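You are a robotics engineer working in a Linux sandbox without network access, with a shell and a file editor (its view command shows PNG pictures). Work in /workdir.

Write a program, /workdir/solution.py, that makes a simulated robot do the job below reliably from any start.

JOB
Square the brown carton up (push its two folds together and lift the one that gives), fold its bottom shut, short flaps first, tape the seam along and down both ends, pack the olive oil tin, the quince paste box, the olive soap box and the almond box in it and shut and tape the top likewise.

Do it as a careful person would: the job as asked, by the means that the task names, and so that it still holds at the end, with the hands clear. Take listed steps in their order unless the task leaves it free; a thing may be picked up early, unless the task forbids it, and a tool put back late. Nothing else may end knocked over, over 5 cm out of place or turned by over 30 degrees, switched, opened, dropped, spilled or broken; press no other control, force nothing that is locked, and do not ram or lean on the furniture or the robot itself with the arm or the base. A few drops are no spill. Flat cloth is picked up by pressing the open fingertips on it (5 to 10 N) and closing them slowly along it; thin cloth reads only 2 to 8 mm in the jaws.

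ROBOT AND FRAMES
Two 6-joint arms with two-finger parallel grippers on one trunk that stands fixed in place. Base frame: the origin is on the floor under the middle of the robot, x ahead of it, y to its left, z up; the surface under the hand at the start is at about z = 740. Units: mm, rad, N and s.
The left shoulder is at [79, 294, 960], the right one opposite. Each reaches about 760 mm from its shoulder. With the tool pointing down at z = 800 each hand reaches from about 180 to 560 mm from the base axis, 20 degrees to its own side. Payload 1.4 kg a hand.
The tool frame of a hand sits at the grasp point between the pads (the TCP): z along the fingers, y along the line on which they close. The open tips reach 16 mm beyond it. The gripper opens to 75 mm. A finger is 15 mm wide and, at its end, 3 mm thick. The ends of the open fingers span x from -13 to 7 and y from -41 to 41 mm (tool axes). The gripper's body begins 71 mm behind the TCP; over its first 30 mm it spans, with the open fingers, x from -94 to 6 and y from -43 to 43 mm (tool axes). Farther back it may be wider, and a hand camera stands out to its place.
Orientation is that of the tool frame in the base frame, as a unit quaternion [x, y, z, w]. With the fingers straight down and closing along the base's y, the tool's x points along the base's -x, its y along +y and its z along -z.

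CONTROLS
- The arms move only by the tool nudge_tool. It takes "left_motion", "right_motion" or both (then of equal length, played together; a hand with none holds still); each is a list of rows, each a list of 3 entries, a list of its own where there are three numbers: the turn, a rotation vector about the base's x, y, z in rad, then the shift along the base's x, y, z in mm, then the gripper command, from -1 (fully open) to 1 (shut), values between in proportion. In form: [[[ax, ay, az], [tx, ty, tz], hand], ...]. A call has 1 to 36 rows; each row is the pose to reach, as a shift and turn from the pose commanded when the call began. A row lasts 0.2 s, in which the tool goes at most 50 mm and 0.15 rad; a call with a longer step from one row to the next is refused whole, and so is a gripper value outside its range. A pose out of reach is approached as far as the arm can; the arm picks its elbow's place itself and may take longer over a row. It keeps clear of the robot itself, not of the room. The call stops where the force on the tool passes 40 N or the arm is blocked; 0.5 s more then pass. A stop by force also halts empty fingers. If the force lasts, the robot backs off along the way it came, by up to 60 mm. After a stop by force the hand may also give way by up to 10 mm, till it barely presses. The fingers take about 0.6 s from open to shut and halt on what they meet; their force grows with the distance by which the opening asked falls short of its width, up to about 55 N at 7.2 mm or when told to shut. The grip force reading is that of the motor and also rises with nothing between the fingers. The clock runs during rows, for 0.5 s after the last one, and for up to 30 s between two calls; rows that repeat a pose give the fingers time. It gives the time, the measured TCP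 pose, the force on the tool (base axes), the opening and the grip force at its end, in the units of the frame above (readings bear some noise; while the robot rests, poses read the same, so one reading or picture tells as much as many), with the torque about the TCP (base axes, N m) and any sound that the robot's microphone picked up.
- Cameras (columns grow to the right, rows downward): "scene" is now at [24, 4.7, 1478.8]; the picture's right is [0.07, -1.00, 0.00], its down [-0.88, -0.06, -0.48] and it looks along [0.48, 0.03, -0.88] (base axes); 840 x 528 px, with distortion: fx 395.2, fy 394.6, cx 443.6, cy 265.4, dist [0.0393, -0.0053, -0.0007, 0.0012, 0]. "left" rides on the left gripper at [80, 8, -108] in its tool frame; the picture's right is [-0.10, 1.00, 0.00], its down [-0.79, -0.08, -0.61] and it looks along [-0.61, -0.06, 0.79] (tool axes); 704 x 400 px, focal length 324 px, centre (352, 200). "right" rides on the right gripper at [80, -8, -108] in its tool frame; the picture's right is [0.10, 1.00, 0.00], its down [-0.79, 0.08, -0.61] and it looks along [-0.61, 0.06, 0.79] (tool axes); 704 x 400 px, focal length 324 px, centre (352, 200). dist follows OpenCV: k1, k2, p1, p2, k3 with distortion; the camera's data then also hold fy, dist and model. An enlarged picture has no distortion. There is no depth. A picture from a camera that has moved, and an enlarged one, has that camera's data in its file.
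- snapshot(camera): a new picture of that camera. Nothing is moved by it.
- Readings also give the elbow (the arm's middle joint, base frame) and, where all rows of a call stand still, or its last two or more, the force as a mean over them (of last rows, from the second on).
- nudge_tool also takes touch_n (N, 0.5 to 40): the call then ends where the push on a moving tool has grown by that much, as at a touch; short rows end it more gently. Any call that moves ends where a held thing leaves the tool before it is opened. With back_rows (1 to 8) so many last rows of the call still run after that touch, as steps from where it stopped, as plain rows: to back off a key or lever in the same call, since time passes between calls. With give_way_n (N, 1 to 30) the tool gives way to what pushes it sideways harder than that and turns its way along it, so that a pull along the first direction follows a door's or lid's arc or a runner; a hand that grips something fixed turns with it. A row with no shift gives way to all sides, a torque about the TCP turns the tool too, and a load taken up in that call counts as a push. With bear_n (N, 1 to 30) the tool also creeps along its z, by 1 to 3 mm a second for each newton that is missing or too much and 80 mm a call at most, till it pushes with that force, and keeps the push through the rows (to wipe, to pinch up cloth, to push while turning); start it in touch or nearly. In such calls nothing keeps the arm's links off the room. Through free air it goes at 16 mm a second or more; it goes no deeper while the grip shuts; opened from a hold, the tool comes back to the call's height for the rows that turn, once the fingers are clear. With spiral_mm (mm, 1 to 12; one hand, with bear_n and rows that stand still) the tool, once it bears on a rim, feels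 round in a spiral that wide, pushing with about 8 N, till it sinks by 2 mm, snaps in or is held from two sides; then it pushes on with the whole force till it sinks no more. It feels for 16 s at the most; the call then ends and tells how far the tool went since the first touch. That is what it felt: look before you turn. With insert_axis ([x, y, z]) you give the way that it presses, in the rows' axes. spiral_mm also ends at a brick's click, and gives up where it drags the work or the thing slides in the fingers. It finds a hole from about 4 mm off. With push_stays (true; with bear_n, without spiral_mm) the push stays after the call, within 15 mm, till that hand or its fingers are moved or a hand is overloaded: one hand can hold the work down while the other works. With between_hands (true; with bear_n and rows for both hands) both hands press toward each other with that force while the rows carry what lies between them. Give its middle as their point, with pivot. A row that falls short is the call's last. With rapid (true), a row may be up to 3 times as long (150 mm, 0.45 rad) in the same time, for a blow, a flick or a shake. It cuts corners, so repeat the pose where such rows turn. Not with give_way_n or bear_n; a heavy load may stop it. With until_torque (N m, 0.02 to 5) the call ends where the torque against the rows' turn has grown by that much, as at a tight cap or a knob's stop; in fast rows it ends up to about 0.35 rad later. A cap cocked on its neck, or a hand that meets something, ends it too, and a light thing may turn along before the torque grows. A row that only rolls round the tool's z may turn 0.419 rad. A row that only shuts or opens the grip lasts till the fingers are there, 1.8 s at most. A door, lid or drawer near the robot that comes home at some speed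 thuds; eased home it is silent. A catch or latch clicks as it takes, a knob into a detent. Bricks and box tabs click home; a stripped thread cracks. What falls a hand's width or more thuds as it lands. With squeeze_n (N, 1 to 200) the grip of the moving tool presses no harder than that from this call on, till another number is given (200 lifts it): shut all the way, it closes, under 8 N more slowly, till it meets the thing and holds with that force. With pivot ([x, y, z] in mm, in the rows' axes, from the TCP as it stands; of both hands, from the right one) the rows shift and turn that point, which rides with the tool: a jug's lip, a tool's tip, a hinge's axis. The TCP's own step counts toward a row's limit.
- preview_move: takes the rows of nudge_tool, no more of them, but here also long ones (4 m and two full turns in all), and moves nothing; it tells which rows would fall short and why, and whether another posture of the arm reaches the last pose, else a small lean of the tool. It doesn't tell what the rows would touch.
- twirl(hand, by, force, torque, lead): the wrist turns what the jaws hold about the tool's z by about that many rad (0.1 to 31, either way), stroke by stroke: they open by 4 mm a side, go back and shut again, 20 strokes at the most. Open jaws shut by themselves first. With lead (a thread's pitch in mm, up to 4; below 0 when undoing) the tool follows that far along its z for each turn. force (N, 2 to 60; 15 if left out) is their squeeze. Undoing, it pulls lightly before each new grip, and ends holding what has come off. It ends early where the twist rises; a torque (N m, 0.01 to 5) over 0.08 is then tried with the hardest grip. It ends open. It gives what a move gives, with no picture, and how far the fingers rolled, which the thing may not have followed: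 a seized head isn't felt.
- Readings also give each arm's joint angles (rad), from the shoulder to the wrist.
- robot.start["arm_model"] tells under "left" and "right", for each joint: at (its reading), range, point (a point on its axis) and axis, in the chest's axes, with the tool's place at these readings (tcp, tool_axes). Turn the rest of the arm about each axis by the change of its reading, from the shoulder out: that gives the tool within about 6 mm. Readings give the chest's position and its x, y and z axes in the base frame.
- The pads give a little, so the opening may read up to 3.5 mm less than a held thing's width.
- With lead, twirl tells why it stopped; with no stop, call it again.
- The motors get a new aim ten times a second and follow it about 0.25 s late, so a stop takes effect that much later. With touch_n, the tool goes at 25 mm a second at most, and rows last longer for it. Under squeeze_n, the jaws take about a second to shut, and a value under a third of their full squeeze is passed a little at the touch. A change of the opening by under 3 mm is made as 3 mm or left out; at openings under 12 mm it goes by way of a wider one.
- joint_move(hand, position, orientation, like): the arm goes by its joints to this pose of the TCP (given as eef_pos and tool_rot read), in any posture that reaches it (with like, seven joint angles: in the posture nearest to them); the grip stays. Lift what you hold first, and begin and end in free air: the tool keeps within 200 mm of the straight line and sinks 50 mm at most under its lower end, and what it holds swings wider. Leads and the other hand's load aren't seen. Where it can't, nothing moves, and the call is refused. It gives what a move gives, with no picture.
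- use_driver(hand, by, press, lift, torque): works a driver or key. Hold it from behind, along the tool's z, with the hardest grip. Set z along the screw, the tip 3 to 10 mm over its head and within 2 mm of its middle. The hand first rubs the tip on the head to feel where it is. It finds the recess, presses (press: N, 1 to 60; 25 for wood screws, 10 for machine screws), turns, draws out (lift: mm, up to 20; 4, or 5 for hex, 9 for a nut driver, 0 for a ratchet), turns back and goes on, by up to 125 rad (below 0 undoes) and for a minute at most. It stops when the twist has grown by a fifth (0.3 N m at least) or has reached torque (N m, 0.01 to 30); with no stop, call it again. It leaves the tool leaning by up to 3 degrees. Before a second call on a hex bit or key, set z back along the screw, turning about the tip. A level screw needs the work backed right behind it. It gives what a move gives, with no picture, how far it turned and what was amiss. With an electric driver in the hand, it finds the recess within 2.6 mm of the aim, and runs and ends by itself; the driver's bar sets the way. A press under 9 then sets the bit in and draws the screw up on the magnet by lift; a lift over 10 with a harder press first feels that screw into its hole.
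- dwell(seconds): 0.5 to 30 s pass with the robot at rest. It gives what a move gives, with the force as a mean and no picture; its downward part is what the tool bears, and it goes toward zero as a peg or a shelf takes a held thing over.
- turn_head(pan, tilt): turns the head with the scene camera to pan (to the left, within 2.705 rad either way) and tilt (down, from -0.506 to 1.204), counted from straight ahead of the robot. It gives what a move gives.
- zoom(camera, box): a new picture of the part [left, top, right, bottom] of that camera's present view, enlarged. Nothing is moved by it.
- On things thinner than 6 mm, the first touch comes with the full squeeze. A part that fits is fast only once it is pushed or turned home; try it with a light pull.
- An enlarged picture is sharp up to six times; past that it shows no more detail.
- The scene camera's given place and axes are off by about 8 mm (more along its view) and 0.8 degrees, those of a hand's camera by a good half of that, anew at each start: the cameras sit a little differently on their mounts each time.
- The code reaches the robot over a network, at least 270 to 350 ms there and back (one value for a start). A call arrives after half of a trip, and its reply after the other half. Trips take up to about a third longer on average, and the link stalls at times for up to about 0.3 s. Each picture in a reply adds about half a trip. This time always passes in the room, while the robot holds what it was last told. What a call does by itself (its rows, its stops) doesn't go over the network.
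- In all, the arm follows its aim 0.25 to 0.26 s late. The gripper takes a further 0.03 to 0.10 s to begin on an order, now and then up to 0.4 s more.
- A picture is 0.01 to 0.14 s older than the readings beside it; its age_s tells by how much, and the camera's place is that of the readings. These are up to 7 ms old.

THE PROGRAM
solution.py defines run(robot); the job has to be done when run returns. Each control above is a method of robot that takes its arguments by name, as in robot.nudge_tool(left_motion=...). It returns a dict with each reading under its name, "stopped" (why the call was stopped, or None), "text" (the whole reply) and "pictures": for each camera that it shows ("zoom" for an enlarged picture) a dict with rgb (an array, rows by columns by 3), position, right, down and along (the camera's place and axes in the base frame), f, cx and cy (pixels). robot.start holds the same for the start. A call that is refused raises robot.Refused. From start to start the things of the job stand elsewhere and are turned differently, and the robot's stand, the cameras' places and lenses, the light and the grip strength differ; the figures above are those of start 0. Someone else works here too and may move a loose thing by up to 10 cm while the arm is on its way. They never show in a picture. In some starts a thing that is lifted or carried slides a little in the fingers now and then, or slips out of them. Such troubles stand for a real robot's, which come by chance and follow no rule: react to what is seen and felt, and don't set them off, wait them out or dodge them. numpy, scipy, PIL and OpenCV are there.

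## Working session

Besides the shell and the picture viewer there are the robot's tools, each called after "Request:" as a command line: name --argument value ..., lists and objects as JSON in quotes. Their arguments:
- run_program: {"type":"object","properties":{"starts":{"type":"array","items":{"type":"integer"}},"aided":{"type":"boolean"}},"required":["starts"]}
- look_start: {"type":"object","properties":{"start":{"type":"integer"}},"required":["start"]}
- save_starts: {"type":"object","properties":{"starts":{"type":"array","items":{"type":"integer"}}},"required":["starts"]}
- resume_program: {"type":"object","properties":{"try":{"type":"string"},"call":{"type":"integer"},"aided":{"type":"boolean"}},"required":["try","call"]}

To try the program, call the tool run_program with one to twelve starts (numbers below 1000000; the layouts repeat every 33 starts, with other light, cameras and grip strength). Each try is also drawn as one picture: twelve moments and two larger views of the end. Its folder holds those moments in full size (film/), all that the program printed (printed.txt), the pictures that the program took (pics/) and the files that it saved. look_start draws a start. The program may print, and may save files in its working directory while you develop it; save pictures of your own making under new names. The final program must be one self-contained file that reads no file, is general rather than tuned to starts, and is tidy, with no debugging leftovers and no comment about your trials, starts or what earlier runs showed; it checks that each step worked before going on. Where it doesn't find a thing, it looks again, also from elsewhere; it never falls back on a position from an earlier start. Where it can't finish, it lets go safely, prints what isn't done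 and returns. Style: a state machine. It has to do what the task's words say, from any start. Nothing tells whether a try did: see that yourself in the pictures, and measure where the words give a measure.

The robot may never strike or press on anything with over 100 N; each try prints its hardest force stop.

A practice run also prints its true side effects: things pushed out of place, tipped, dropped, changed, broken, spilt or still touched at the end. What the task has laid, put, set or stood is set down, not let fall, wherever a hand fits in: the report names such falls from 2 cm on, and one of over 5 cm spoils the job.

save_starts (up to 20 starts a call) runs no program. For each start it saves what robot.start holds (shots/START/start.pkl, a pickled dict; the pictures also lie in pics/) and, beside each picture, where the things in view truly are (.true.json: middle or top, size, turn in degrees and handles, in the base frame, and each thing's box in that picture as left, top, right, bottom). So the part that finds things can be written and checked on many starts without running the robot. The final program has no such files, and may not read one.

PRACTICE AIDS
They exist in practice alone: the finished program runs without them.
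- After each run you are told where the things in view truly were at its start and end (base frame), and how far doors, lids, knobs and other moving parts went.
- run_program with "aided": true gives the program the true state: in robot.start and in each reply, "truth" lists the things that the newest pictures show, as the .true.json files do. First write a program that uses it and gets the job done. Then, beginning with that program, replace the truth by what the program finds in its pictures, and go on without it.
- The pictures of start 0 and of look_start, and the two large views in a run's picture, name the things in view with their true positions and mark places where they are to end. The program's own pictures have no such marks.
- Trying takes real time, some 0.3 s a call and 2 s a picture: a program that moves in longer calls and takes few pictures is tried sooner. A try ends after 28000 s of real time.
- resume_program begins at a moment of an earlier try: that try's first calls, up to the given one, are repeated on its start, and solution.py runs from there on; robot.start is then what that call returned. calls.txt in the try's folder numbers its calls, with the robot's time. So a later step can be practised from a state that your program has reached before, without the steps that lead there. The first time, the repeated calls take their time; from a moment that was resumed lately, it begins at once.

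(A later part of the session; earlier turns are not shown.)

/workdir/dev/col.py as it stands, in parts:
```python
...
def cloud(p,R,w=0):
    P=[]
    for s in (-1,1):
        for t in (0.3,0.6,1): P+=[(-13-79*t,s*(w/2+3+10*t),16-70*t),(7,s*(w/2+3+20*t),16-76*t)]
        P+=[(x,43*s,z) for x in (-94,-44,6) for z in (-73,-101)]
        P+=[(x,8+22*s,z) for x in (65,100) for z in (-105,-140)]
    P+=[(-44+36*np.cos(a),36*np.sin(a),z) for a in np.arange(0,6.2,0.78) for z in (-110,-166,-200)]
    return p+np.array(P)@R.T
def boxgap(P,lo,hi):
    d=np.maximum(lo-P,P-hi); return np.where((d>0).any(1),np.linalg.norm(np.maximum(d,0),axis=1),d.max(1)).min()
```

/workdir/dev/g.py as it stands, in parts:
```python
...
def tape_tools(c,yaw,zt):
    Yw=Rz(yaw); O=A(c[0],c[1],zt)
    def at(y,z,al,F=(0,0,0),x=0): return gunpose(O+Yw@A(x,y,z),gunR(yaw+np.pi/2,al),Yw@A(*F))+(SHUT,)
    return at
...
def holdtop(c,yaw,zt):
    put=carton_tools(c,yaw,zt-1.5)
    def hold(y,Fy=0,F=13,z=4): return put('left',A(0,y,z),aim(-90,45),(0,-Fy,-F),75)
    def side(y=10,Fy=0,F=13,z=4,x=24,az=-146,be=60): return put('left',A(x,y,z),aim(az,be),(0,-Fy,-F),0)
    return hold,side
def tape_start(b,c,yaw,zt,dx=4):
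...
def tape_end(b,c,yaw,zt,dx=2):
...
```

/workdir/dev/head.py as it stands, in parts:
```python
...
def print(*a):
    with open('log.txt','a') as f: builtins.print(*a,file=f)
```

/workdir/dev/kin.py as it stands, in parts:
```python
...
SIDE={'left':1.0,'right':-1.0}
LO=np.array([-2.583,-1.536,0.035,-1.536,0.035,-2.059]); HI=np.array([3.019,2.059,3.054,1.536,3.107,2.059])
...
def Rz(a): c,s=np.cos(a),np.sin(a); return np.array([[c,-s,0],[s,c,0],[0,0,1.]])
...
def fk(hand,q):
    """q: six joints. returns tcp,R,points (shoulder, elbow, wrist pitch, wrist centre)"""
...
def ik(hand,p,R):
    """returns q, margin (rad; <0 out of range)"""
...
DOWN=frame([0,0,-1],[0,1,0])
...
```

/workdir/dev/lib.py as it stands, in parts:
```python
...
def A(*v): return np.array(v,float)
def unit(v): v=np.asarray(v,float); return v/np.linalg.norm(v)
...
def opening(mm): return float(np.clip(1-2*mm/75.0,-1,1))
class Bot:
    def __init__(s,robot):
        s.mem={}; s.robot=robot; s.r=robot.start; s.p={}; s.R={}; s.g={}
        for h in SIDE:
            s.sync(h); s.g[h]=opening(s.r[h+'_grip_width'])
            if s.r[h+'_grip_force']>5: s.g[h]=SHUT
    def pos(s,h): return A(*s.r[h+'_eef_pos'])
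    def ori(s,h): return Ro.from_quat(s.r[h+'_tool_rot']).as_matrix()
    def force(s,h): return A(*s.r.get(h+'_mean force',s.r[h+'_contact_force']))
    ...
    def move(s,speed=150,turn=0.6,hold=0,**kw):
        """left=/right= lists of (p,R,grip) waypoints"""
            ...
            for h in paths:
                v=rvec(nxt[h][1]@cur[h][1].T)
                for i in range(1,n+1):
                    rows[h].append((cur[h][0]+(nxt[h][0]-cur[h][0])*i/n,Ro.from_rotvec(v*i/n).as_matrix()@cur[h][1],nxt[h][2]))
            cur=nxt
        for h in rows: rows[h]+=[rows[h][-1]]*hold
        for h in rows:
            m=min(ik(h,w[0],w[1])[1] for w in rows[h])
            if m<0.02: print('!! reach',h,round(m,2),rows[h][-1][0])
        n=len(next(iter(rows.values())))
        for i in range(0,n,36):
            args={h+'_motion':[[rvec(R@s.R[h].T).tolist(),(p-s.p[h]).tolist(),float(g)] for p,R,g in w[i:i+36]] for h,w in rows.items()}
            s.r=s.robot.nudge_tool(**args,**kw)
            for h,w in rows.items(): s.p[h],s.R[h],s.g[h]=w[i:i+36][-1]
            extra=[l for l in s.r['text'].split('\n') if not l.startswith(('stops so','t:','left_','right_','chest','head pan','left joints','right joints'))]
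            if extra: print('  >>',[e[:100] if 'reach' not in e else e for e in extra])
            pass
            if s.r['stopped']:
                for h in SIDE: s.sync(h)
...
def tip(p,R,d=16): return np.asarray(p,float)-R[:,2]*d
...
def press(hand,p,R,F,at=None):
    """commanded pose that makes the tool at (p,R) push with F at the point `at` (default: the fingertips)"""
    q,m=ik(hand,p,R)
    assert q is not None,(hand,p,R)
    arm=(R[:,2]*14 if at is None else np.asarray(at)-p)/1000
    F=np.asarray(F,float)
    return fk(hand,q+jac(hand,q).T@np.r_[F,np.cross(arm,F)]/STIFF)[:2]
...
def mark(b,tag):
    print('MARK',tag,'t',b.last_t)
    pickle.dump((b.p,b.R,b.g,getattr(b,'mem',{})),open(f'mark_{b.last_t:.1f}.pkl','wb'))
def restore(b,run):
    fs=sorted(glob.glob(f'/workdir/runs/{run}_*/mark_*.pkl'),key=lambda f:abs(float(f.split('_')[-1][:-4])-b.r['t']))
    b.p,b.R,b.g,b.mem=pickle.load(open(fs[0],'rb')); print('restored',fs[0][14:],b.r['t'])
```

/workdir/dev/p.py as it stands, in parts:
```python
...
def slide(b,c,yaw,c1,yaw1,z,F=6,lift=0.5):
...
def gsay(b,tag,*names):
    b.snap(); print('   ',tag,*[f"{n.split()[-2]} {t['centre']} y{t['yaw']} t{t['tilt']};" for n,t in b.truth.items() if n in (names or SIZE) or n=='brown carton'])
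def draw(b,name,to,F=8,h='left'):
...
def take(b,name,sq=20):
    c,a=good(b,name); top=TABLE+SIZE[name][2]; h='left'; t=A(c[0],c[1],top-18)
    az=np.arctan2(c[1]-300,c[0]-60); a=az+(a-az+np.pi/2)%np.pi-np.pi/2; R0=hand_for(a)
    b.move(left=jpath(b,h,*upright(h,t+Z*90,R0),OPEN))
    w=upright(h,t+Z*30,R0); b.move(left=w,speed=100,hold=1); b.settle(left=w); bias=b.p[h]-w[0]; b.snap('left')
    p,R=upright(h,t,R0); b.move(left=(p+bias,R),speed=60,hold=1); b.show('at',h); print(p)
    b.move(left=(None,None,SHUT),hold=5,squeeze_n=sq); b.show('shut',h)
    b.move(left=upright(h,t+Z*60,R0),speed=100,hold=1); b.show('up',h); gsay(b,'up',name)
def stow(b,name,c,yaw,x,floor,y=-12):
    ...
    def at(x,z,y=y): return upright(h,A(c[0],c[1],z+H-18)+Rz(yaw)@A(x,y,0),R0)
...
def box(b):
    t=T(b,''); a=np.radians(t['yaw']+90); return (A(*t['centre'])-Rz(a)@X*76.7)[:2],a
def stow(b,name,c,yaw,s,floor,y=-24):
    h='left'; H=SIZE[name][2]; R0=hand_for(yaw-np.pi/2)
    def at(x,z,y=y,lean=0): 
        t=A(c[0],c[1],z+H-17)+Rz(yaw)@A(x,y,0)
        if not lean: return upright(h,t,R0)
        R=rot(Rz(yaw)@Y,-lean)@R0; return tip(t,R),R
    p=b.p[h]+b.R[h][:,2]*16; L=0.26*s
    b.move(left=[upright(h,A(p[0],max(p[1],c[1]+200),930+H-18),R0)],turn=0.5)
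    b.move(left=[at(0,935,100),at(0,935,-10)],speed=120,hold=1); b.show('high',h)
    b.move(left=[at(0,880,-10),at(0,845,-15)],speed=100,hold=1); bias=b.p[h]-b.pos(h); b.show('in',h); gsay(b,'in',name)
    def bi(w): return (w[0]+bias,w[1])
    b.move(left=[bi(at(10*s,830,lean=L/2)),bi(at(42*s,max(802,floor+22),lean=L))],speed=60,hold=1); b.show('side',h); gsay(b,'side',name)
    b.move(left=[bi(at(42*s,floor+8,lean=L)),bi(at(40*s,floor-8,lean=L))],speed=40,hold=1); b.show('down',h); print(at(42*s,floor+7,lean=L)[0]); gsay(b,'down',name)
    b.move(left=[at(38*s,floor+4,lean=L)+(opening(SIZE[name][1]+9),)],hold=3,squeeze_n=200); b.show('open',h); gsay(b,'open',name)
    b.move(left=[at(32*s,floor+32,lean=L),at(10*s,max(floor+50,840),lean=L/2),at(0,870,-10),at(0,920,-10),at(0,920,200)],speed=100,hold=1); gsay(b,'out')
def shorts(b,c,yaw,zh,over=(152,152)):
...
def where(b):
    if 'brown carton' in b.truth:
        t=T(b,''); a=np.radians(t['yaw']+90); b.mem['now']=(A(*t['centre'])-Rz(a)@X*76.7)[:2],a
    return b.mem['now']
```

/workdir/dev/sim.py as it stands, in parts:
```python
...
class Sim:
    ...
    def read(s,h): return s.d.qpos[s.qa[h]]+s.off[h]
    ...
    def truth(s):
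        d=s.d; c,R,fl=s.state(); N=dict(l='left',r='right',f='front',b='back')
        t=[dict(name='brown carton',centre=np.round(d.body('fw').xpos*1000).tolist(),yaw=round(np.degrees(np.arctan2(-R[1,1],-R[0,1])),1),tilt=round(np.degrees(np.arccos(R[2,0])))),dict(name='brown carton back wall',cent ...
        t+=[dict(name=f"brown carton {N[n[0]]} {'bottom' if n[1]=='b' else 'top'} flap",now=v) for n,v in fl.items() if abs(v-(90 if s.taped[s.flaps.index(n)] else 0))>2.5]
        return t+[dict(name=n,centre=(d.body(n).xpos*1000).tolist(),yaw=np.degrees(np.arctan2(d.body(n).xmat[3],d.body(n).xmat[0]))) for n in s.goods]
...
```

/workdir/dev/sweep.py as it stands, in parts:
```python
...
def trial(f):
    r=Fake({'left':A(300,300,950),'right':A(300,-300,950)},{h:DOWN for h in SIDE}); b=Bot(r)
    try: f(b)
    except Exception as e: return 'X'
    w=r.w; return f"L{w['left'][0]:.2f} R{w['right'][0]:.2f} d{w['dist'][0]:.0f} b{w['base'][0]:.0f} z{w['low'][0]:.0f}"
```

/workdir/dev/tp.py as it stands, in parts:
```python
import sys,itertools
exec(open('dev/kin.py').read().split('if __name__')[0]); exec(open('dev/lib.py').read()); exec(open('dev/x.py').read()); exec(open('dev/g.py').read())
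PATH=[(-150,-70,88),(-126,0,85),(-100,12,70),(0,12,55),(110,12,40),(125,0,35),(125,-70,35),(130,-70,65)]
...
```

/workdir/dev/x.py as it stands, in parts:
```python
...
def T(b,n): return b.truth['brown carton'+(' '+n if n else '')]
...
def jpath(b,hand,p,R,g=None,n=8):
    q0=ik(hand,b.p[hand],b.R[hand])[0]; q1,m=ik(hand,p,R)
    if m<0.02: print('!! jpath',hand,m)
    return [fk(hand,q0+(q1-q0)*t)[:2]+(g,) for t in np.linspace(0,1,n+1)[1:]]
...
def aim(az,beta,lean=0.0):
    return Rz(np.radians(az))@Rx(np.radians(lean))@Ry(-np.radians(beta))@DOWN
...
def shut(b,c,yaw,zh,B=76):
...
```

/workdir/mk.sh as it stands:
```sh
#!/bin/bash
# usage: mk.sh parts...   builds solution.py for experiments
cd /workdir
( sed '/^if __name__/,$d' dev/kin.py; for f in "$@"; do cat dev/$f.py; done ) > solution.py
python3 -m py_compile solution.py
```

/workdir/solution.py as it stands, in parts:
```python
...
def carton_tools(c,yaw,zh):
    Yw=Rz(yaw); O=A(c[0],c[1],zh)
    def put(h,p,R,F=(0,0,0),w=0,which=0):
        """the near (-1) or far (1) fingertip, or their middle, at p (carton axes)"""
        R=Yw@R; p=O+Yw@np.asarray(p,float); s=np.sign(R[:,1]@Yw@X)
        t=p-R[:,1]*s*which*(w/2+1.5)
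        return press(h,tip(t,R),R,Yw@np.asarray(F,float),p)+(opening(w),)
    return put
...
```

View /workdir/m.png

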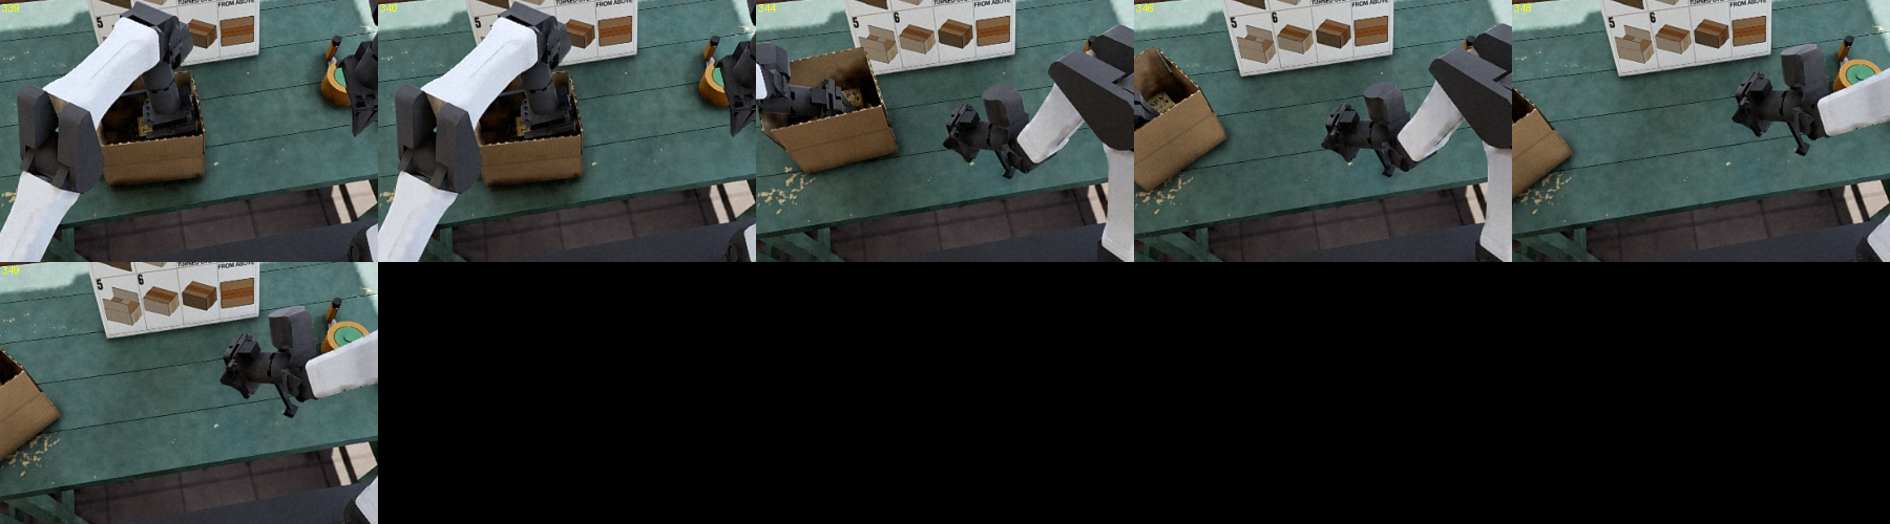

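```bash
cd /workdir; python3 - <<'P'
s=open('dev/lib.py').read()
s=s.replace("""            if m<0.02: print('!! reach',h,round(m,2),rows[h][-1][0])
""","""            if m<0.02: print('!! reach',h,round(m,2),rows[h][-1][0])
            rows[h]=[feasible(h,w[0],w[1])+(w[2],) for w in rows[h]]
""")
s=s.replace("class Bot:","""def feasible(h,p,R):
    q,m=ik(h,p,R)
    if m>=0.03: return p,R
    while q is None or q[2]-BEND<0.05:
        p=p-2*unit(p-R@A(44,0,166.3)-A(60,300*SIDE[h],960)); q,m=ik(h,p,R)
    return fk(h,np.clip(q,LO+0.03,HI-0.03))[:2]
class Bot:""")
open('dev/lib.py','w').write(s)
s=open('dev/p.py').read()
s=s.replace("L=0.26*s","L=(0.29 if s>0 else -0.19); x=(42 if s>0 else -35)")
s=s.replace("at(42*s,","at(x,").replace("at(40*s,","at(x-2*s,").replace("at(38*s,","at(x-4*s,").replace("at(32*s,floor+32,lean=L),at(10*s,max(floor+50,840),lean=L/2),","at(x-8*s,floor+30,lean=L*0.9),at(10*s,max(floor+50,835),lean=L/3),")
open('dev/p.py','w').write(s)
P
cat > dev/e2.py <<'P'
def run(robot):
    b=Bot(robot); restore(b,'076')
    b.move(right=jpath(b,'right',A(300,-350,950),DOWN),left=[(b.p['left']+[0,80,40],)]); gsay(b,'start')
    for n,s,z in (('olive oil tin',-1,747),('quince paste box',1,747),('olive soap box',-1,785),('almond box',1,779)):
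        b.move(left=jpath(b,'left',A(250,400,950),DOWN)); gsay(b,'look'); c,yaw=box(b)
        if b.truth[n]['centre'][0]>520:
            draw(b,n,A(430,260)); b.move(left=jpath(b,'left',A(250,400,950),DOWN)); gsay(b,'look')
        take(b,n); stow(b,n,c,yaw,s,z); mark(b,n)
    c,yaw=where(b); zh=843
    slide(b,c,yaw,A(474,-80),np.radians(4),800,8); mark(b,'slid');  c,yaw=where(b); gsay(b,'slid')
    shorts(b,c,yaw,zh,(152,108)); mark(b,'shorts'); c,yaw=where(b); gsay(b,'shorts')
    shut(b,c,yaw,zh); mark(b,'shut'); c,yaw=where(b)
    b.move(right=[(b.p['right']+A(0,-120,60),)])
    slide(b,c,yaw,A(425,-72),np.radians(54),810,8); mark(b,'slid')
P
./mk.sh head lib x g p e2
```

```text
(no output)
```

Request:
resume_program --try "076_start24" --call 178 --aided true

```text
start 24: the program ran to its end; ended at 675 s after 147 calls; force stops 0; side effects: none; picture: runs/080_start24/film.png
truly, at the start (base frame, mm): brown carton middle [476.0, -173.0, 742.0], turned -91.0 degrees; olive oil tin middle [433.0, 90.0, 759.0], turned -55.0 degrees; brown carton inside top [431.0, -172.0, 818.0], turned -91.0 degrees; quince paste box middle [453.0, 250.0, 756.0], turned -12.0 degrees; olive soap box middle [578.0, 66.0, 755.0], turned 79.0 degrees; almond box middle [581.0, 227.0, 759.0], turned -165.0 degrees; brown carton left bottom flap middle [391.0, -136.0, 748.0], turned to 0.0 degrees (shut 90.0, open 0.0); brown carton front bottom flap middle [387.0, -171.0, 742.0], turned to 0.0 degrees (shut 90.0, open 0.0); brown carton left wall middle [476.0, -137.0, 748.0], turned to 2.0 degrees (shut 90.0, open 0.0); brown carton back bottom flap middle [385.0, -321.0, 751.0], turned to 0.0 degrees (shut 90.0, open 0.0); brown carton back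 wall middle [474.0, -322.0, 751.0], turned to 178.0 degrees (shut 90.0, open 0.0); brown carton left top flap middle [561.0, -138.0, 748.0], turned to 0.0 degrees (shut 90.0, open 0.0); brown carton front top flap middle [565.0, -174.0, 742.0], turned to 0.0 degrees (shut 90.0, open 0.0); brown carton back top flap middle [563.0, -323.0, 751.0], turned to 0.0 degrees (shut 90.0, open 0.0); green tape gun middle [520.0, -512.0, 769.0], turned 15.0 degrees
truly, at the end (base frame, mm): brown carton middle [498.0, -16.0, 792.0], turned -54.0 degrees; almond box middle [484.0, -54.0, 797.0], turned 125.0 degrees; brown carton right wall middle [504.0, -154.0, 792.0], turned to 87.4 degrees (shut 90.0, open 0.0); brown carton right top flap middle [480.0, -124.0, 840.0], turned to 88.6 degrees (shut 90.0, open 0.0); brown carton left wall middle [372.0, 26.0, 792.0], turned to 87.4 degrees (shut 90.0, open 0.0); brown carton left top flap middle [396.0, -4.0, 837.0], turned to 93.7 degrees (shut 90.0, open 0.0); brown carton back top flap middle [399.0, -96.0, 870.0], turned to 44.1 degrees (shut 90.0, open 0.0); brown carton left bottom flap middle [396.0, -4.0, 745.0], turned to 89.7 degrees (shut 90.0, open 0.0); brown carton back wall middle [378.0, -112.0, 792.0], turned to 92.6 degrees (shut 90.0, open 0.0); brown carton front top flap middle [476.0, -32.0, 870.0], turned to 45.5 degrees (shut 90.0, open 0.0); green tape gun middle [523.0, -508.0, 769.0], turned 26.0 degrees; leaflet middle [803.0, -86.0, 873.0], turned -89.0 degrees
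truly, parts that move: brown carton left bottom flap turns from 90 (shut) to 0 (open) degrees: 0 at the start, 0 to 92.3 on the way, 89.7 at the end; brown carton front bottom flap turns from 90 (shut) to 0 (open) degrees: 0 at the start, 0 to 90.3 on the way, 90.2 at the end; brown carton left wall turns from 90 (shut) to 0 (open) degrees: 2 at the start, 2 to 87.4 on the way, 87.4 at the end; brown carton back bottom flap turns from 90 (shut) to 0 (open) degrees: 0 at the start, 0 to 90.3 on the way, 90.3 at the end; brown carton back wall turns from 90 (shut) to 0 (open) degrees: 178 at the start, 92.6 to 178 on the way, 92.6 at the end; brown carton left top flap turns from 90 (shut) to 0 (open) degrees: 0 at the start, 0 to 159.9 on the way, 93.7 at the end; brown carton front top flap turns from 90 (shut) to 0 (open) degrees: 0 at the start, -6.6 to 81.5 on the way, 45.5 at the end; brown carton back top flap turns from 90 (shut) to 0 (open) degrees: 0 at the start, 0 to 82.3 on the way, 44.1 at the end
```

```bash
cd /workdir; ./lg 190 | grep -v "^shut\|^up\|look\|^high\|^at\|^\[\|^in\|   in \|   up\|^above\|^on\|^drawn\|side" | sed 's/brown //; s/ rbf=[0-9]*//; s/ lbf=[0-9]*//; s/ fbf=[0-9]*//; s/ bbf=[0-9]*//'; ./cm 15 5 250 70 610 320 1.05
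```

```text
/workdir/runs/080_start24
restored 076_start24/mark_372.9.pkl 373.2
    start [516.0, 29.0, 792.0] y-92.0 t90; oil [346.0, 324.0, 759.0] y-56.0 t0; paste [453.0, 250.0, 756.0] y-12.0 t0; soap [601.0, 222.0, 755.0] y41.0 t0; almond [595.0, 291.0, 759.0] y-165.0 t0;
down t411 l p[412.9   4.8 789.4] e[ 6.9 -3.7 12.6] a[-1.3 -1.1  0.1] F[0.  0.3 0.2] w55.4
    down [516.0, 29.0, 792.0] y-92.0 t90; oil [412.0, 11.0, 773.0] y-92.0 t9;
open t413 l p[411.9   8.9 795.9] e[ 1.3 -1.7  8.3] a[-0.4 -0.2  0.1] F[-3.6  2.   0.2] w64.4
    open [516.0, 29.0, 792.0] y-92.0 t90; oil [412.0, 11.0, 766.0] y-92.0 t0;
    out [516.0, 29.0, 792.0] y-92.0 t90; oil [412.0, 11.0, 766.0] y-92.0 t0; paste [453.0, 250.0, 756.0] y-12.0 t0; soap [601.0, 222.0, 755.0] y41.0 t0; almond [595.0, 291.0, 759.0] y-165.0 t0;
MARK olive oil tin t 419.1
down t453 l p[477.2   4.7 788.1] e[ 4.2 -1.9 21. ] a[-0.7 -0.3  0.2] F[-0.5 -1.7  7.2] w54.1
    down [518.0, 28.0, 792.0] y-92.0 t90; paste [480.0, 7.0, 772.0] y-93.0 t17;
open t455 l p[477.8   5.2 787.5] e[ 5.8 -3.2  6.3] a[-0.6 -0.6  0.1] F[ 2.4 -3.1  1.1] w65.3
    open [523.0, 28.0, 792.0] y-93.0 t90; paste [484.0, 8.0, 762.0] y-93.0 t3;
    out [523.0, 28.0, 792.0] y-93.0 t90; oil [401.0, 12.0, 766.0] y-91.0 t0; paste [477.0, 12.0, 762.0] y-93.0 t3; soap [601.0, 222.0, 755.0] y41.0 t0; almond [595.0, 291.0, 759.0] y-165.0 t0;
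MARK quince paste box t 461.0
    drawn [523.0, 28.0, 792.0] y-93.0 t90; soap [447.0, 250.0, 755.0] y38.0 t0;
down t517 l p[415.5  11.4 819.5] e[ 2.2  0.8 17.4] a[-0.3 -0.2 -0.1] F[-2.3  1.4  4.5] w51.8
    down [523.0, 28.0, 792.0] y-93.0 t90; soap [414.0, 19.0, 804.0] y-93.0 t13;
open t519 l p[416.7  12.  822.4] e[-0.6  0.6  4.8] a[0.1 0.2 0.1] F[-4.3  3.1 -0.3] w60.7
    open [523.0, 28.0, 792.0] y-93.0 t90; soap [413.0, 19.0, 800.0] y-94.0 t0;
    out [523.0, 28.0, 792.0] y-93.0 t90; oil [401.0, 12.0, 766.0] y-91.0 t0; paste [477.0, 12.0, 762.0] y-93.0 t3; soap [413.0, 19.0, 800.0] y-94.0 t0; almond [587.0, 307.0, 759.0] y-173.0 t0;
MARK olive soap box t 524.8
    drawn [523.0, 28.0, 792.0] y-93.0 t90; almond [448.0, 260.0, 759.0] y-179.0 t0;
down t579 l p[483.2   3.3 821.4] e[ 4.5 -3.  19.5] a[-1.  -0.4  0.1] F[ 2.  -2.2  7.4] w52.8
    down [523.0, 28.0, 792.0] y-93.0 t90; almond [487.0, 7.0, 803.0] y86.0 t15;
open t581 l p[483.9   4.3 821.8] e[ 5.2 -3.9  2.6] a[-1.2 -0.5  0.3] F[ 0.6 -0.3 -1. ] w60.4
    open [523.0, 28.0, 792.0] y-93.0 t90; almond [488.0, 7.0, 798.0] y86.0 t3;
    out [518.0, 30.0, 792.0] y-94.0 t90; oil [393.0, 17.0, 766.0] y-94.0 t0; soap [414.0, 22.0, 800.0] y-98.0 t0; almond [483.0, 10.0, 798.0] y85.0 t3;
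MARK almond box t 586.3
clamp t595 l p[441.9 157.2 804.8] e[ 8.4 24.  -5. ] a[ 4.6 -0.1  2.5] F[-1.2  6.5  0.6] w0.0
clamp t595 r p[421.9 -88.7 803. ] e[  6.4 -29.2 -13.2] a[-4.   2.2 -5.8] F[-3.  -9.2  0.5] w0.0
    clamp c[518.0, 30.0, 792.0] y-94.0 t90 rw=87 lw=87 ltf=-0 rtf=0 bw=93 btf=1 ftf=-1
    slid c[551.0, -69.0, 792.0] y-90.0 t90 rw=87 lw=87 ltf=1 rtf=0 bw=93 btf=1 ftf=-1
slid t599 l p[461.   47.6 806.6] e[  3.7  34.5 -15.7] a[4.8 3.1 4.9] F[-2.8  9.4  1.3] w0.0
slid t599 r p[ 466.1 -198.5  801.8] e[ 12.2 -23.4  -2.5] a[-3.8 -0.2 -5.4] F[-2.9 -4.8  0.8] w0.0
    free c[551.0, -69.0, 792.0] y-90.0 t90 rtf=0 ltf=1 lw=87 rw=87 btf=1 bw=93 ftf=-1
MARK slid t 602.5
    slid [551.0, -69.0, 792.0] y-90.0 t90; oil [427.0, -92.0, 766.0] y-90.0 t0; paste [506.0, -88.0, 762.0] y-90.0 t3; almond [517.0, -92.0, 798.0] y89.0 t3;
    over c[551.0, -69.0, 792.0] y-90.0 t90 ltf=160 rtf=102 lw=87 rw=87 btf=0 bw=93 ftf=-1
over t613 l p[473.9  21.  822.4] e[  9.8 -41.   22.4] a[-9.1 -2.8 -1.9] F[-1.1 -4.7  3.6] w0.0
over t613 r p[ 471.2 -131.1  846.9] e[13.5 19.5 22.9] a[ 5.5 -3.1  1.1] F[-2.2  1.7  2.7] w0.0
    free c[551.0, -69.0, 792.0] y-90.0 t90 rtf=59 ltf=94 lw=87 rw=87 btf=0 ftf=-1 bw=93
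MARK shorts t 616.9
    shorts [551.0, -69.0, 792.0] y-90.0 t90; oil [427.0, -92.0, 766.0] y-90.0 t0; paste [506.0, -88.0, 762.0] y-90.0 t3; almond [517.0, -92.0, 797.0] y89.0 t3;
    pinch c[552.0, -69.0, 792.0] y-90.0 t90 rtf=88 rw=87 btf=0 ltf=94 ftf=-3 bw=93 lw=87
pinch t627 l p[551.3  32.9 875.7] e[12.4 -7.1 40.3] a[-5.1 -5.3 -2.7] F[3.1 0.8 6.7] w2.6
pinch t627 r p[ 462.6 -139.9  858.7] e[15.5  7.6 26.9] a[ 2.9 -3.4  0.6] F[-0.6  0.7  4.3] w0.0
    rolled c[552.0, -70.0, 792.0] y-90.0 t90 rtf=89 ltf=94 lw=87 rw=87 ftf=81 btf=0 bw=93
rolled t632 l p[513.7  33.8 853.8] e[21.5 -2.5 71.6] a[ -4.1 -13.7  -0.4] F[-1.1  2.8 11.5] w2.6
    near c[552.0, -70.0, 792.0] y-90.0 t90 ltf=97 btf=55 lw=87 bw=93 rtf=89 rw=87
near t644 l p[512.9  33.1 852.9] e[34.5  4.1 73.7] a[ -3.8 -15.1   2.4] F[-1.4  3.4 11.4] w2.6
near t644 r p[439.8 -13.7 896.7] e[21.2 12.2 40.9] a[ 4.3 -7.1 -1.4] F[-2.5 -1.7  5.9] w0.0
    out c[552.0, -70.0, 792.0] y-90.0 t90 ltf=94 btf=82 ftf=46 bw=93 lw=87 rtf=90 rw=87
    free c[552.0, -70.0, 792.0] y-90.0 t90 btf=44 lw=87 ltf=94 bw=93 ftf=46 rtf=89 rw=87
MARK shut t 654.9
clamp t666 l p[468.4  49.3 817.6] e[ 6.  23.1 -7.5] a[3.8 1.4 3.3] F[-2.3  7.1  1.9] w0.0
clamp t666 r p[ 466.1 -196.5  813.4] e[ 21.1 -29.1   3.5] a[-3.6 -2.  -6.4] F[-0.3 -8.7  1.2] w0.0
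    clamp c[552.0, -70.0, 792.0] y-90.0 t90 rw=87 lw=87 ltf=94 rtf=89 bw=93 btf=44 ftf=46
    slid c[498.0, -16.0, 792.0] y-54.0 t90 rw=87 lw=87 rtf=89 ltf=94 bw=93 btf=44 ftf=46
slid t670 l p[339.9  17.4 808.6] e[-22.2  24.1 -40.1] a[6.5 8.6 0.2] F[-2.4  5.2  0. ] w0.0
slid t670 r p[ 506.8 -164.8  804.3] e[ 33.8 -30.4  -1.3] a[-4.8 -7.9 -1.9] F[-1.3 -5.1  0.1] w0.0
    free c[498.0, -16.0, 792.0] y-54.0 t90 rw=87 rtf=89 lw=87 ltf=94 btf=44 bw=93 ftf=46
MARK slid t 674.1
```

View /workdir/m.png

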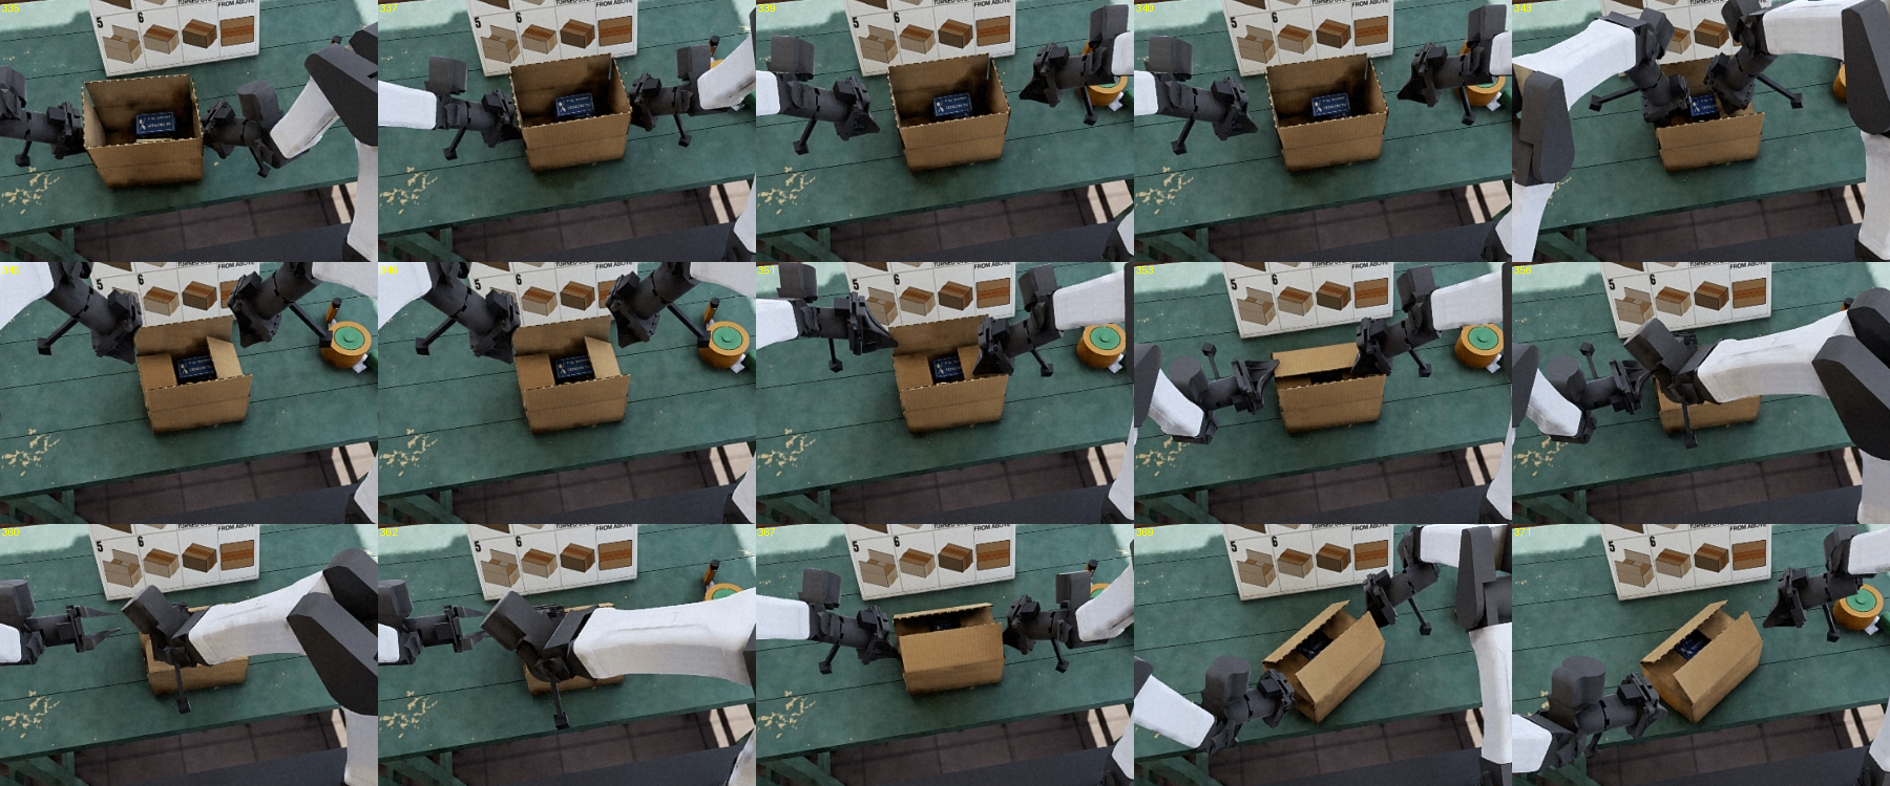

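```bash
cd /workdir; python3 - <<'P'
exec(open('/workdir/dev/sweep.py').read())
S.gshow=lambda *a:None
def tp(b,c,yaw,zt):
    hold,side=holdtop(c,yaw,zt); at=tape_tools(c,yaw,zt)
    b.move(left=hold(75),right=at(-175,40,80)); b.p['right'],b.R['right']=at(-175,40,80)[:2]
    tape_start(b,c,yaw,zt); tape_end(b,c,yaw,zt)
for zt in (845,918):
  for x,y in ((428,-72),(450,-72),(428,-110),(450,-110),(450,-40)):
    print(zt,x,y,*[f'{a}: '+trial(lambda b:tp(b,A(x,y),np.radians(a),zt))+' |' for a in (30,40,50,60)])
P
```

```text
845 428 -72 30: X | 40: L0.27 R0.51 d10 b5 z35 | 50: L0.48 R0.47 d57 b3 z34 | 60: L0.56 R0.29 d60 b2 z34 |
845 450 -72 30: X | 40: L0.06 R0.56 d4 b26 z32 | 50: L0.48 R0.45 d53 b19 z31 | 60: L0.55 R0.27 d58 b18 z31 |
845 428 -110 30: X | 40: L0.39 R0.52 d31 b4 z29 | 50: L0.51 R0.39 d57 b2 z29 | 60: L0.61 R0.19 d62 b2 z30 |
845 450 -110 30: X | 40: L0.05 R0.55 d21 b25 z26 | 50: L0.50 R0.37 d54 b18 z26 | 60: L0.60 R0.20 d62 b18 z27 |
845 450 -40 30: X | 40: L0.03 R0.55 d-15 b28 z36 | 50: L0.46 R0.53 d42 b20 z35 | 60: L0.52 R0.34 d56 b19 z35 |
918 428 -72 30: X | 40: L0.03 R0.51 d6 b77 z107 | 50: L0.48 R0.62 d55 b62 z105 | 60: L0.56 R0.45 d64 b53 z105 |
918 450 -72 30: X | 40: X | 50: L0.48 R0.61 d49 b73 z103 | 60: L0.55 R0.46 d63 b60 z102 |
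918 428 -110 30: X | 40: X | 50: L0.51 R0.53 d58 b60 z100 | 60: L0.61 R0.31 d66 b50 z101 |
918 450 -110 30: X | 40: X | 50: L0.50 R0.53 d52 b73 z98 | 60: L0.60 R0.32 d66 b58 z98 |
918 450 -40 30: X | 40: X | 50: L0.35 R0.69 d37 b74 z107 | 60: L0.52 R0.53 d60 b61 z106 |
```

```bash
cd /workdir; sed -i "s/b{w\['base'\]\[0\]:.0f}/b{w['base'][0]:.0f}@{w['base'][1]}/" dev/sweep.py; python3 - <<'P'
exec(open('/workdir/dev/sweep.py').read())
S.gshow=lambda *a:None
def tp(b,c,yaw,zt):
    hold,side=holdtop(c,yaw,zt); at=tape_tools(c,yaw,zt)
    b.move(left=hold(75),right=at(-175,40,80)); b.p['right'],b.R['right']=at(-175,40,80)[:2]
    tape_start(b,c,yaw,zt); tape_end(b,c,yaw,zt)
for x,y in ((428,-72),(450,-72),(470,-72),(470,-100)):
    print(x,y,*[f'{a}: '+trial(lambda b:tp(b,A(x,y),np.radians(a),845))+' |' for a in (46,53,60)])
for z in (800,885):
  for x,y in ((428,-72),(450,-72),(450,-100),(470,-72),(470,-100)):
    print(z,x,y,*[f'{a}: '+trial(lambda b:slide(b,A(474,-80),0.07,A(x,y),np.radians(a),z))+' |' for a in (46,53,60)])
P
grep -n "def tape_start" -A8 solution.py | cut -c1-150
```

```text
428 -72 46: L0.46 R0.55 d44 b3@496 z34 | 53: L0.50 R0.42 d58 b2@496 z34 | 60: L0.56 R0.29 d60 b2@496 z34 |
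450 -72 46: L0.46 R0.53 d39 b21@496 z31 | 53: L0.49 R0.40 d55 b18@496 z31 | 60: L0.55 R0.27 d58 b18@5 z31 |
470 -72 46: L0.39 R0.52 d31 b36@496 z29 | 53: L0.49 R0.39 d52 b31@496 z28 | 60: L0.55 R0.26 d57 b30@496 z28 |
470 -100 46: L0.47 R0.45 d45 b35@496 z25 | 53: L0.51 R0.32 d53 b30@496 z25 | 60: L0.58 R0.20 d60 b30@496 z25 |
800 428 -72 46: L0.39 R0.41 d138 b58@570 z23 | 53: L0.35 R0.41 d133 b47@570 z23 | 60: X |
800 450 -72 46: L0.46 R0.41 d137 b80@570 z23 | 53: L0.43 R0.40 d133 b69@570 z23 | 60: X |
800 450 -100 46: L0.52 R0.42 d138 b80@570 z23 | 53: L0.49 R0.25 d134 b69@570 z23 | 60: X |
800 470 -72 46: L0.53 R0.41 d137 b100@570 z23 | 53: X | 60: X |
800 470 -100 46: L0.58 R0.32 d138 b100@570 z23 | 53: X | 60: X |
885 428 -72 46: L0.51 R0.41 d143 b76@570 z109 | 53: L0.49 R0.26 d139 b66@570 z109 | 60: X |
885 450 -72 46: L0.58 R0.33 d142 b98@570 z109 | 53: L0.56 R0.15 d138 b87@570 z109 | 60: X |
885 450 -100 46: L0.64 R0.18 d143 b98@570 z109 | 53: X | 60: X |
885 470 -72 46: L0.66 R0.20 d141 b117@570 z109 | 53: X | 60: X |
885 470 -100 46: L0.71 R0.03 d142 b117@570 z109 | 53: X | 60: X |
476:def tape_start(b,c,yaw,zt,dx=4):
477-    hold,side=holdtop(c,yaw,zt); at0=tape_tools(c,yaw,zt)
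478-    def at(y,z,al,F=(0,0,0)): return at0(y,z,al,F,x=dx)
479-    b.move(right=jpath(b,'right',*at(-175,40,80),12),turn=0.5,hold=2); gshow(b,'swung')
480-    b.move(right=at(-150,-55,88),hold=2); look(b,'before',0,zt); mark(b,'gun')
481-    b.move(right=at(-128,-66,88),speed=60)
482-    b.move(right=at(-126,-66,88,(0,6,0)),left=hold(75,6),speed=60,hold=1); look(b,'wall',0,zt)
483-    b.move(right=at(-126,-22,88,(0,6,2.5)),speed=50,hold=1)
484-    b.move(right=[at(-126,-8,86,(0,3,2.5)),at(-126,8,84,(0,2,2))],left=hold(75,3),speed=50,hold=1); look(b,'edge',0,zt)
```

```bash
cd /workdir; python3 - <<'P'
exec(open('/workdir/dev/sweep.py').read())
# right-hand clamp orientation in the carton frame, one fixed for all yaws
def cl(p,R):
    P=cloud(p,R,0); return P
res=[]
for az in range(-100,101,10):
  for be in range(0,71,10):
    for le in range(-40,41,10):
      Rl=aim(az,be,le)
      P=cloud(-Rl@A(0,0,16),Rl,0)     # tip at origin, wall at y=0, carton y>0
      P=P[np.linalg.norm(P,axis=1)>20]
      out=[]
      for top in (35,110):
        g=boxgap(P,A(-80,0,-200),A(80,220,top)); out.append(g)
      if out[0]<4: continue
      m=[]
      for z in (808,885):
        mm=9
        for x,y,a in ((474,-80,3),(460,-76,30),(445,-72,58)):
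          Yw=Rz(np.radians(a)); R=Yw@Rl; t=A(x,y,z)+Yw@A(0,-113,0)
          for gap,F in ((0,7),(22,0)):
            p=tip(t-Yw@Y*gap,R); q,m1=ik('right',p,R)
            if q is not None and F: m1=min(m1,ik('right',*press('right',p,R,Yw@Y*F))[1])
            mm=min(mm,m1)
        m.append(mm)
      res.append((round(min(m),2),az,be,le,np.round(out),np.round(m,2),round(P[:,2].min())))
res.sort(key=lambda r:-r[0])
for r in res[:25]: print(r[0],r[1:4],r[4],list(map(float,r[5])),r[6])
P
```

```text
0.36 (40, 50, -10) [  5. -21.] [0.41, 0.36] -4
0.26 (30, 70, -10) [ 4. -9.] [0.26, 0.26] -57
0.26 (30, 70, 0) [ 4. -2.] [0.26, 0.26] -53
0.25 (40, 60, -10) [  6. -13.] [0.28, 0.25] -31
0.11 (30, 70, 10) [4. 4.] [0.27, 0.11] -54
-0.01 (30, 60, 10) [5. 1.] [0.29, -0.01] -28
-0.03 (40, 70, -10) [ 5. -5.] [0.07, -0.03] -57
-0.05 (50, 50, -10) [  5. -19.] [0.13, -0.05] -4
-0.08 (40, 40, 0) [  5. -19.] [0.25, -0.08] 13
-0.08 (40, 50, 0) [  7. -11.] [0.2, -0.08] 1
-0.12 (30, 50, 10) [ 5. -3.] [0.18, -0.12] -1
-0.12 (40, 60, 0) [ 7. -5.] [0.04, -0.12] -26
-0.21 (50, 60, -10) [ 6. -9.] [-0.09, -0.21] -31
-0.22 (30, 70, 20) [5. 5.] [-0.14, -0.22] -54
-0.23 (30, 40, 10) [ 4. -8.] [-0.05, -0.23] 11
-0.3 (40, 70, 0) [7. 0.] [-0.12, -0.3] -53
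-0.32 (50, 40, 0) [  5. -21.] [-0.14, -0.32] 13
-0.34 (30, 60, 20) [6. 6.] [-0.22, -0.34] -29
-0.37 (60, 50, -10) [  5. -17.] [-0.22, -0.37] -4
-0.4 (50, 50, 0) [  7. -11.] [-0.24, -0.4] 1
-0.43 (40, 60, 10) [8. 1.] [-0.32, -0.43] -28
-0.44 (40, 50, 10) [ 7. -4.] [-0.29, -0.44] -1
-0.44 (50, 70, -10) [ 5. -3.] [-0.37, -0.44] -57
-0.45 (20, 50, 30) [5. 5.] [-0.32, -0.45] -6
-0.47 (30, 50, 20) [6. 4.] [-0.33, -0.47] -4
```

```bash
cd /workdir; python3 - <<'P'
exec(open('/workdir/dev/sweep.py').read())
S.gshow=lambda *a:None
def tp(b,c,yaw,zt):
    hold,side=S.holdtop(c,yaw,zt); at=tape_tools(c,yaw,zt)
    b.move(left=hold(75),right=at(-175,40,80)); b.p['right'],b.R['right']=at(-175,40,80)[:2]
    tape_start(b,c,yaw,zt); tape_end(b,c,yaw,zt)
for be in (20,27,35):
  def holdtop(c,yaw,zt):
    put=carton_tools(c,yaw,zt-1.5)
    def hold(y,Fy=0,F=13,z=4): return put('left',A(0,y,z),aim(-90,be),(0,-Fy,-F),75)
    def side(y=10,Fy=0,F=13,z=4,x=24,az=-146,be=60): return put('left',A(x,y,z),aim(az,be),(0,-Fy,-F),0)
    return hold,side
  S.holdtop=holdtop
  for zt in (845,918):
   for x,y in ((428,-72),(445,-72)):
    print(be,zt,x,y,*[f'{a}: '+trial(lambda b:tp(b,A(x,y),np.radians(a),zt))+' |' for a in (47,53,58)])
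P
sed -n 494,497p solution.py | cut -c1-200
```

```text
20 845 428 -72 47: L0.47 R0.53 d0 b3@496 z34 | 53: L0.50 R0.42 d-2 b2@496 z34 | 58: L0.54 R0.33 d-2 b2@496 z34 |
20 845 445 -72 47: L0.46 R0.51 d-1 b15@496 z32 | 53: L0.49 R0.40 d-2 b13@496 z32 | 58: L0.54 R0.31 d-3 b14@496 z32 |
20 918 428 -72 47: L0.42 R0.60 d2 b76@496 z106 | 53: L0.50 R0.57 d1 b75@496 z105 | 58: L0.53 R0.49 d1 b75@496 z105 |
20 918 445 -72 47: L0.33 R0.65 d2 b78@496 z104 | 53: L0.49 R0.57 d1 b78@496 z103 | 58: L0.50 R0.49 d1 b78@496 z103 |
27 845 428 -72 47: L0.47 R0.53 d32 b3@496 z34 | 53: L0.50 R0.42 d31 b2@496 z34 | 58: L0.54 R0.33 d31 b2@496 z34 |
27 845 445 -72 47: L0.46 R0.51 d24 b15@496 z32 | 53: L0.49 R0.40 d23 b13@496 z32 | 58: L0.54 R0.31 d23 b14@496 z32 |
27 918 428 -72 47: L0.42 R0.60 d32 b76@496 z106 | 53: L0.50 R0.57 d31 b75@496 z105 | 58: L0.54 R0.49 d32 b75@496 z105 |
27 918 445 -72 47: L0.33 R0.65 d25 b78@496 z104 | 53: L0.49 R0.57 d24 b78@496 z103 | 58: L0.54 R0.49 d25 b78@496 z103 |
35 845 428 -72 47: L0.47 R0.53 d43 b3@496 z34 | 53: L0.50 R0.42 d42 b2@496 z34 | 58: L0.54 R0.33 d41 b2@496 z34 |
35 845 445 -72 47: L0.46 R0.51 d43 b15@496 z32 | 53: L0.49 R0.40 d42 b13@496 z32 | 58: L0.54 R0.31 d41 b14@496 z32 |
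35 918 428 -72 47: L0.42 R0.60 d44 b76@496 z106 | 53: L0.50 R0.57 d43 b75@496 z105 | 58: L0.54 R0.49 d43 b75@496 z105 |
35 918 445 -72 47: L0.33 R0.65 d40 b78@496 z104 | 53: L0.49 R0.57 d43 b78@496 z103 | 58: L0.54 R0.49 d43 b78@496 z103 |
    b.move(right=[at(106,14,38,(0,2,-5)),at(120,8,36,(0,2,-3))],speed=50,hold=1); look(b,'edge',0,zt)
    b.move(right=[at(130,-15,36,(0,0,-2)),at(129,-20,36,(0,-5,-2))],left=[side(),side(Fy=-3)],speed=50,hold=1); look(b,'wall',0,zt)
    b.move(right=at(129,-70,36,(0,-5,-2)),speed=50,hold=1); look(b,'down',0,zt); mark(b,'down')
    for al in (48,56,64):
```

```bash
cd /workdir; python3 - <<'P'
exec(open('/workdir/dev/sweep.py').read())
for zt,x,y,a,z,al in ((918,433,-78,54,-70,36),(845,433,-72,53,-70,36),(845,433,-72,53,-70,42),(845,450,-72,53,-70,42),(845,450,-72,50,-62,42),(845,450,-72,50,-62,46),(845,460,-72,50,-62,42)):
    at=tape_tools(A(x,y),np.radians(a),zt); p,R,_=at(129,z,al,(0,-5,-2)); P=cloud(p,R,30)
    lo,hi=A(-200,-450,800),A(170,450,860); d=np.maximum(lo-P,P-hi); g=np.where((d>0).any(1),np.linalg.norm(np.maximum(d,0),axis=1),d.max(1)); i=g.argmin()
    q,m=ik('right',p,R); print(zt,x,a,z,al,'tcp',p,'W',fk('right',q)[2][3],'gap',g[i].round(),P[i],'tool',R.T@(P[i]-p))
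P
```

```text
918 433 54 -70 36 tcp [250.2  54.6 990.5] W [  95.9   -6.8 1035.6] gap 76.0 [169.6 -90.5 936.2] tool [ 100.   30. -140.]
845 433 53 -70 36 tcp [253.   62.8 915.7] W [ 97.6   4.6 961.3] gap 2.0 [169.7 -81.2 862.5] tool [ 100.   30. -140.]
845 433 53 -70 42 tcp [265.8  53.4 928.6] W [113.7  -7.8 980.8] gap 14.0 [178.5 -86.8 871.7] tool [ 100.   30. -140.]
845 450 53 -70 42 tcp [283.   53.8 930.3] W [130.9  -7.8 981.9] gap 28.0 [195.7 -85.8 872.1] tool [ 100.   30. -140.]
845 450 50 -62 42 tcp [290.5  61.9 937.3] W [135.4   8.7 989.3] gap 33.0 [195.9 -73.3 880.1] tool [ 100.   30. -140.]
845 450 50 -62 46 tcp [299.3  54.9 945.3] W [ 146.5   -0.8 1001.3] gap 41.0 [202.1 -77.4 885.6] tool [ 100.   30. -140.]
845 460 50 -62 42 tcp [300.7  62.  938.2] W [145.6   8.7 990. ] gap 41.0 [206.1 -72.9 880.4] tool [ 100.   30. -140.]
```

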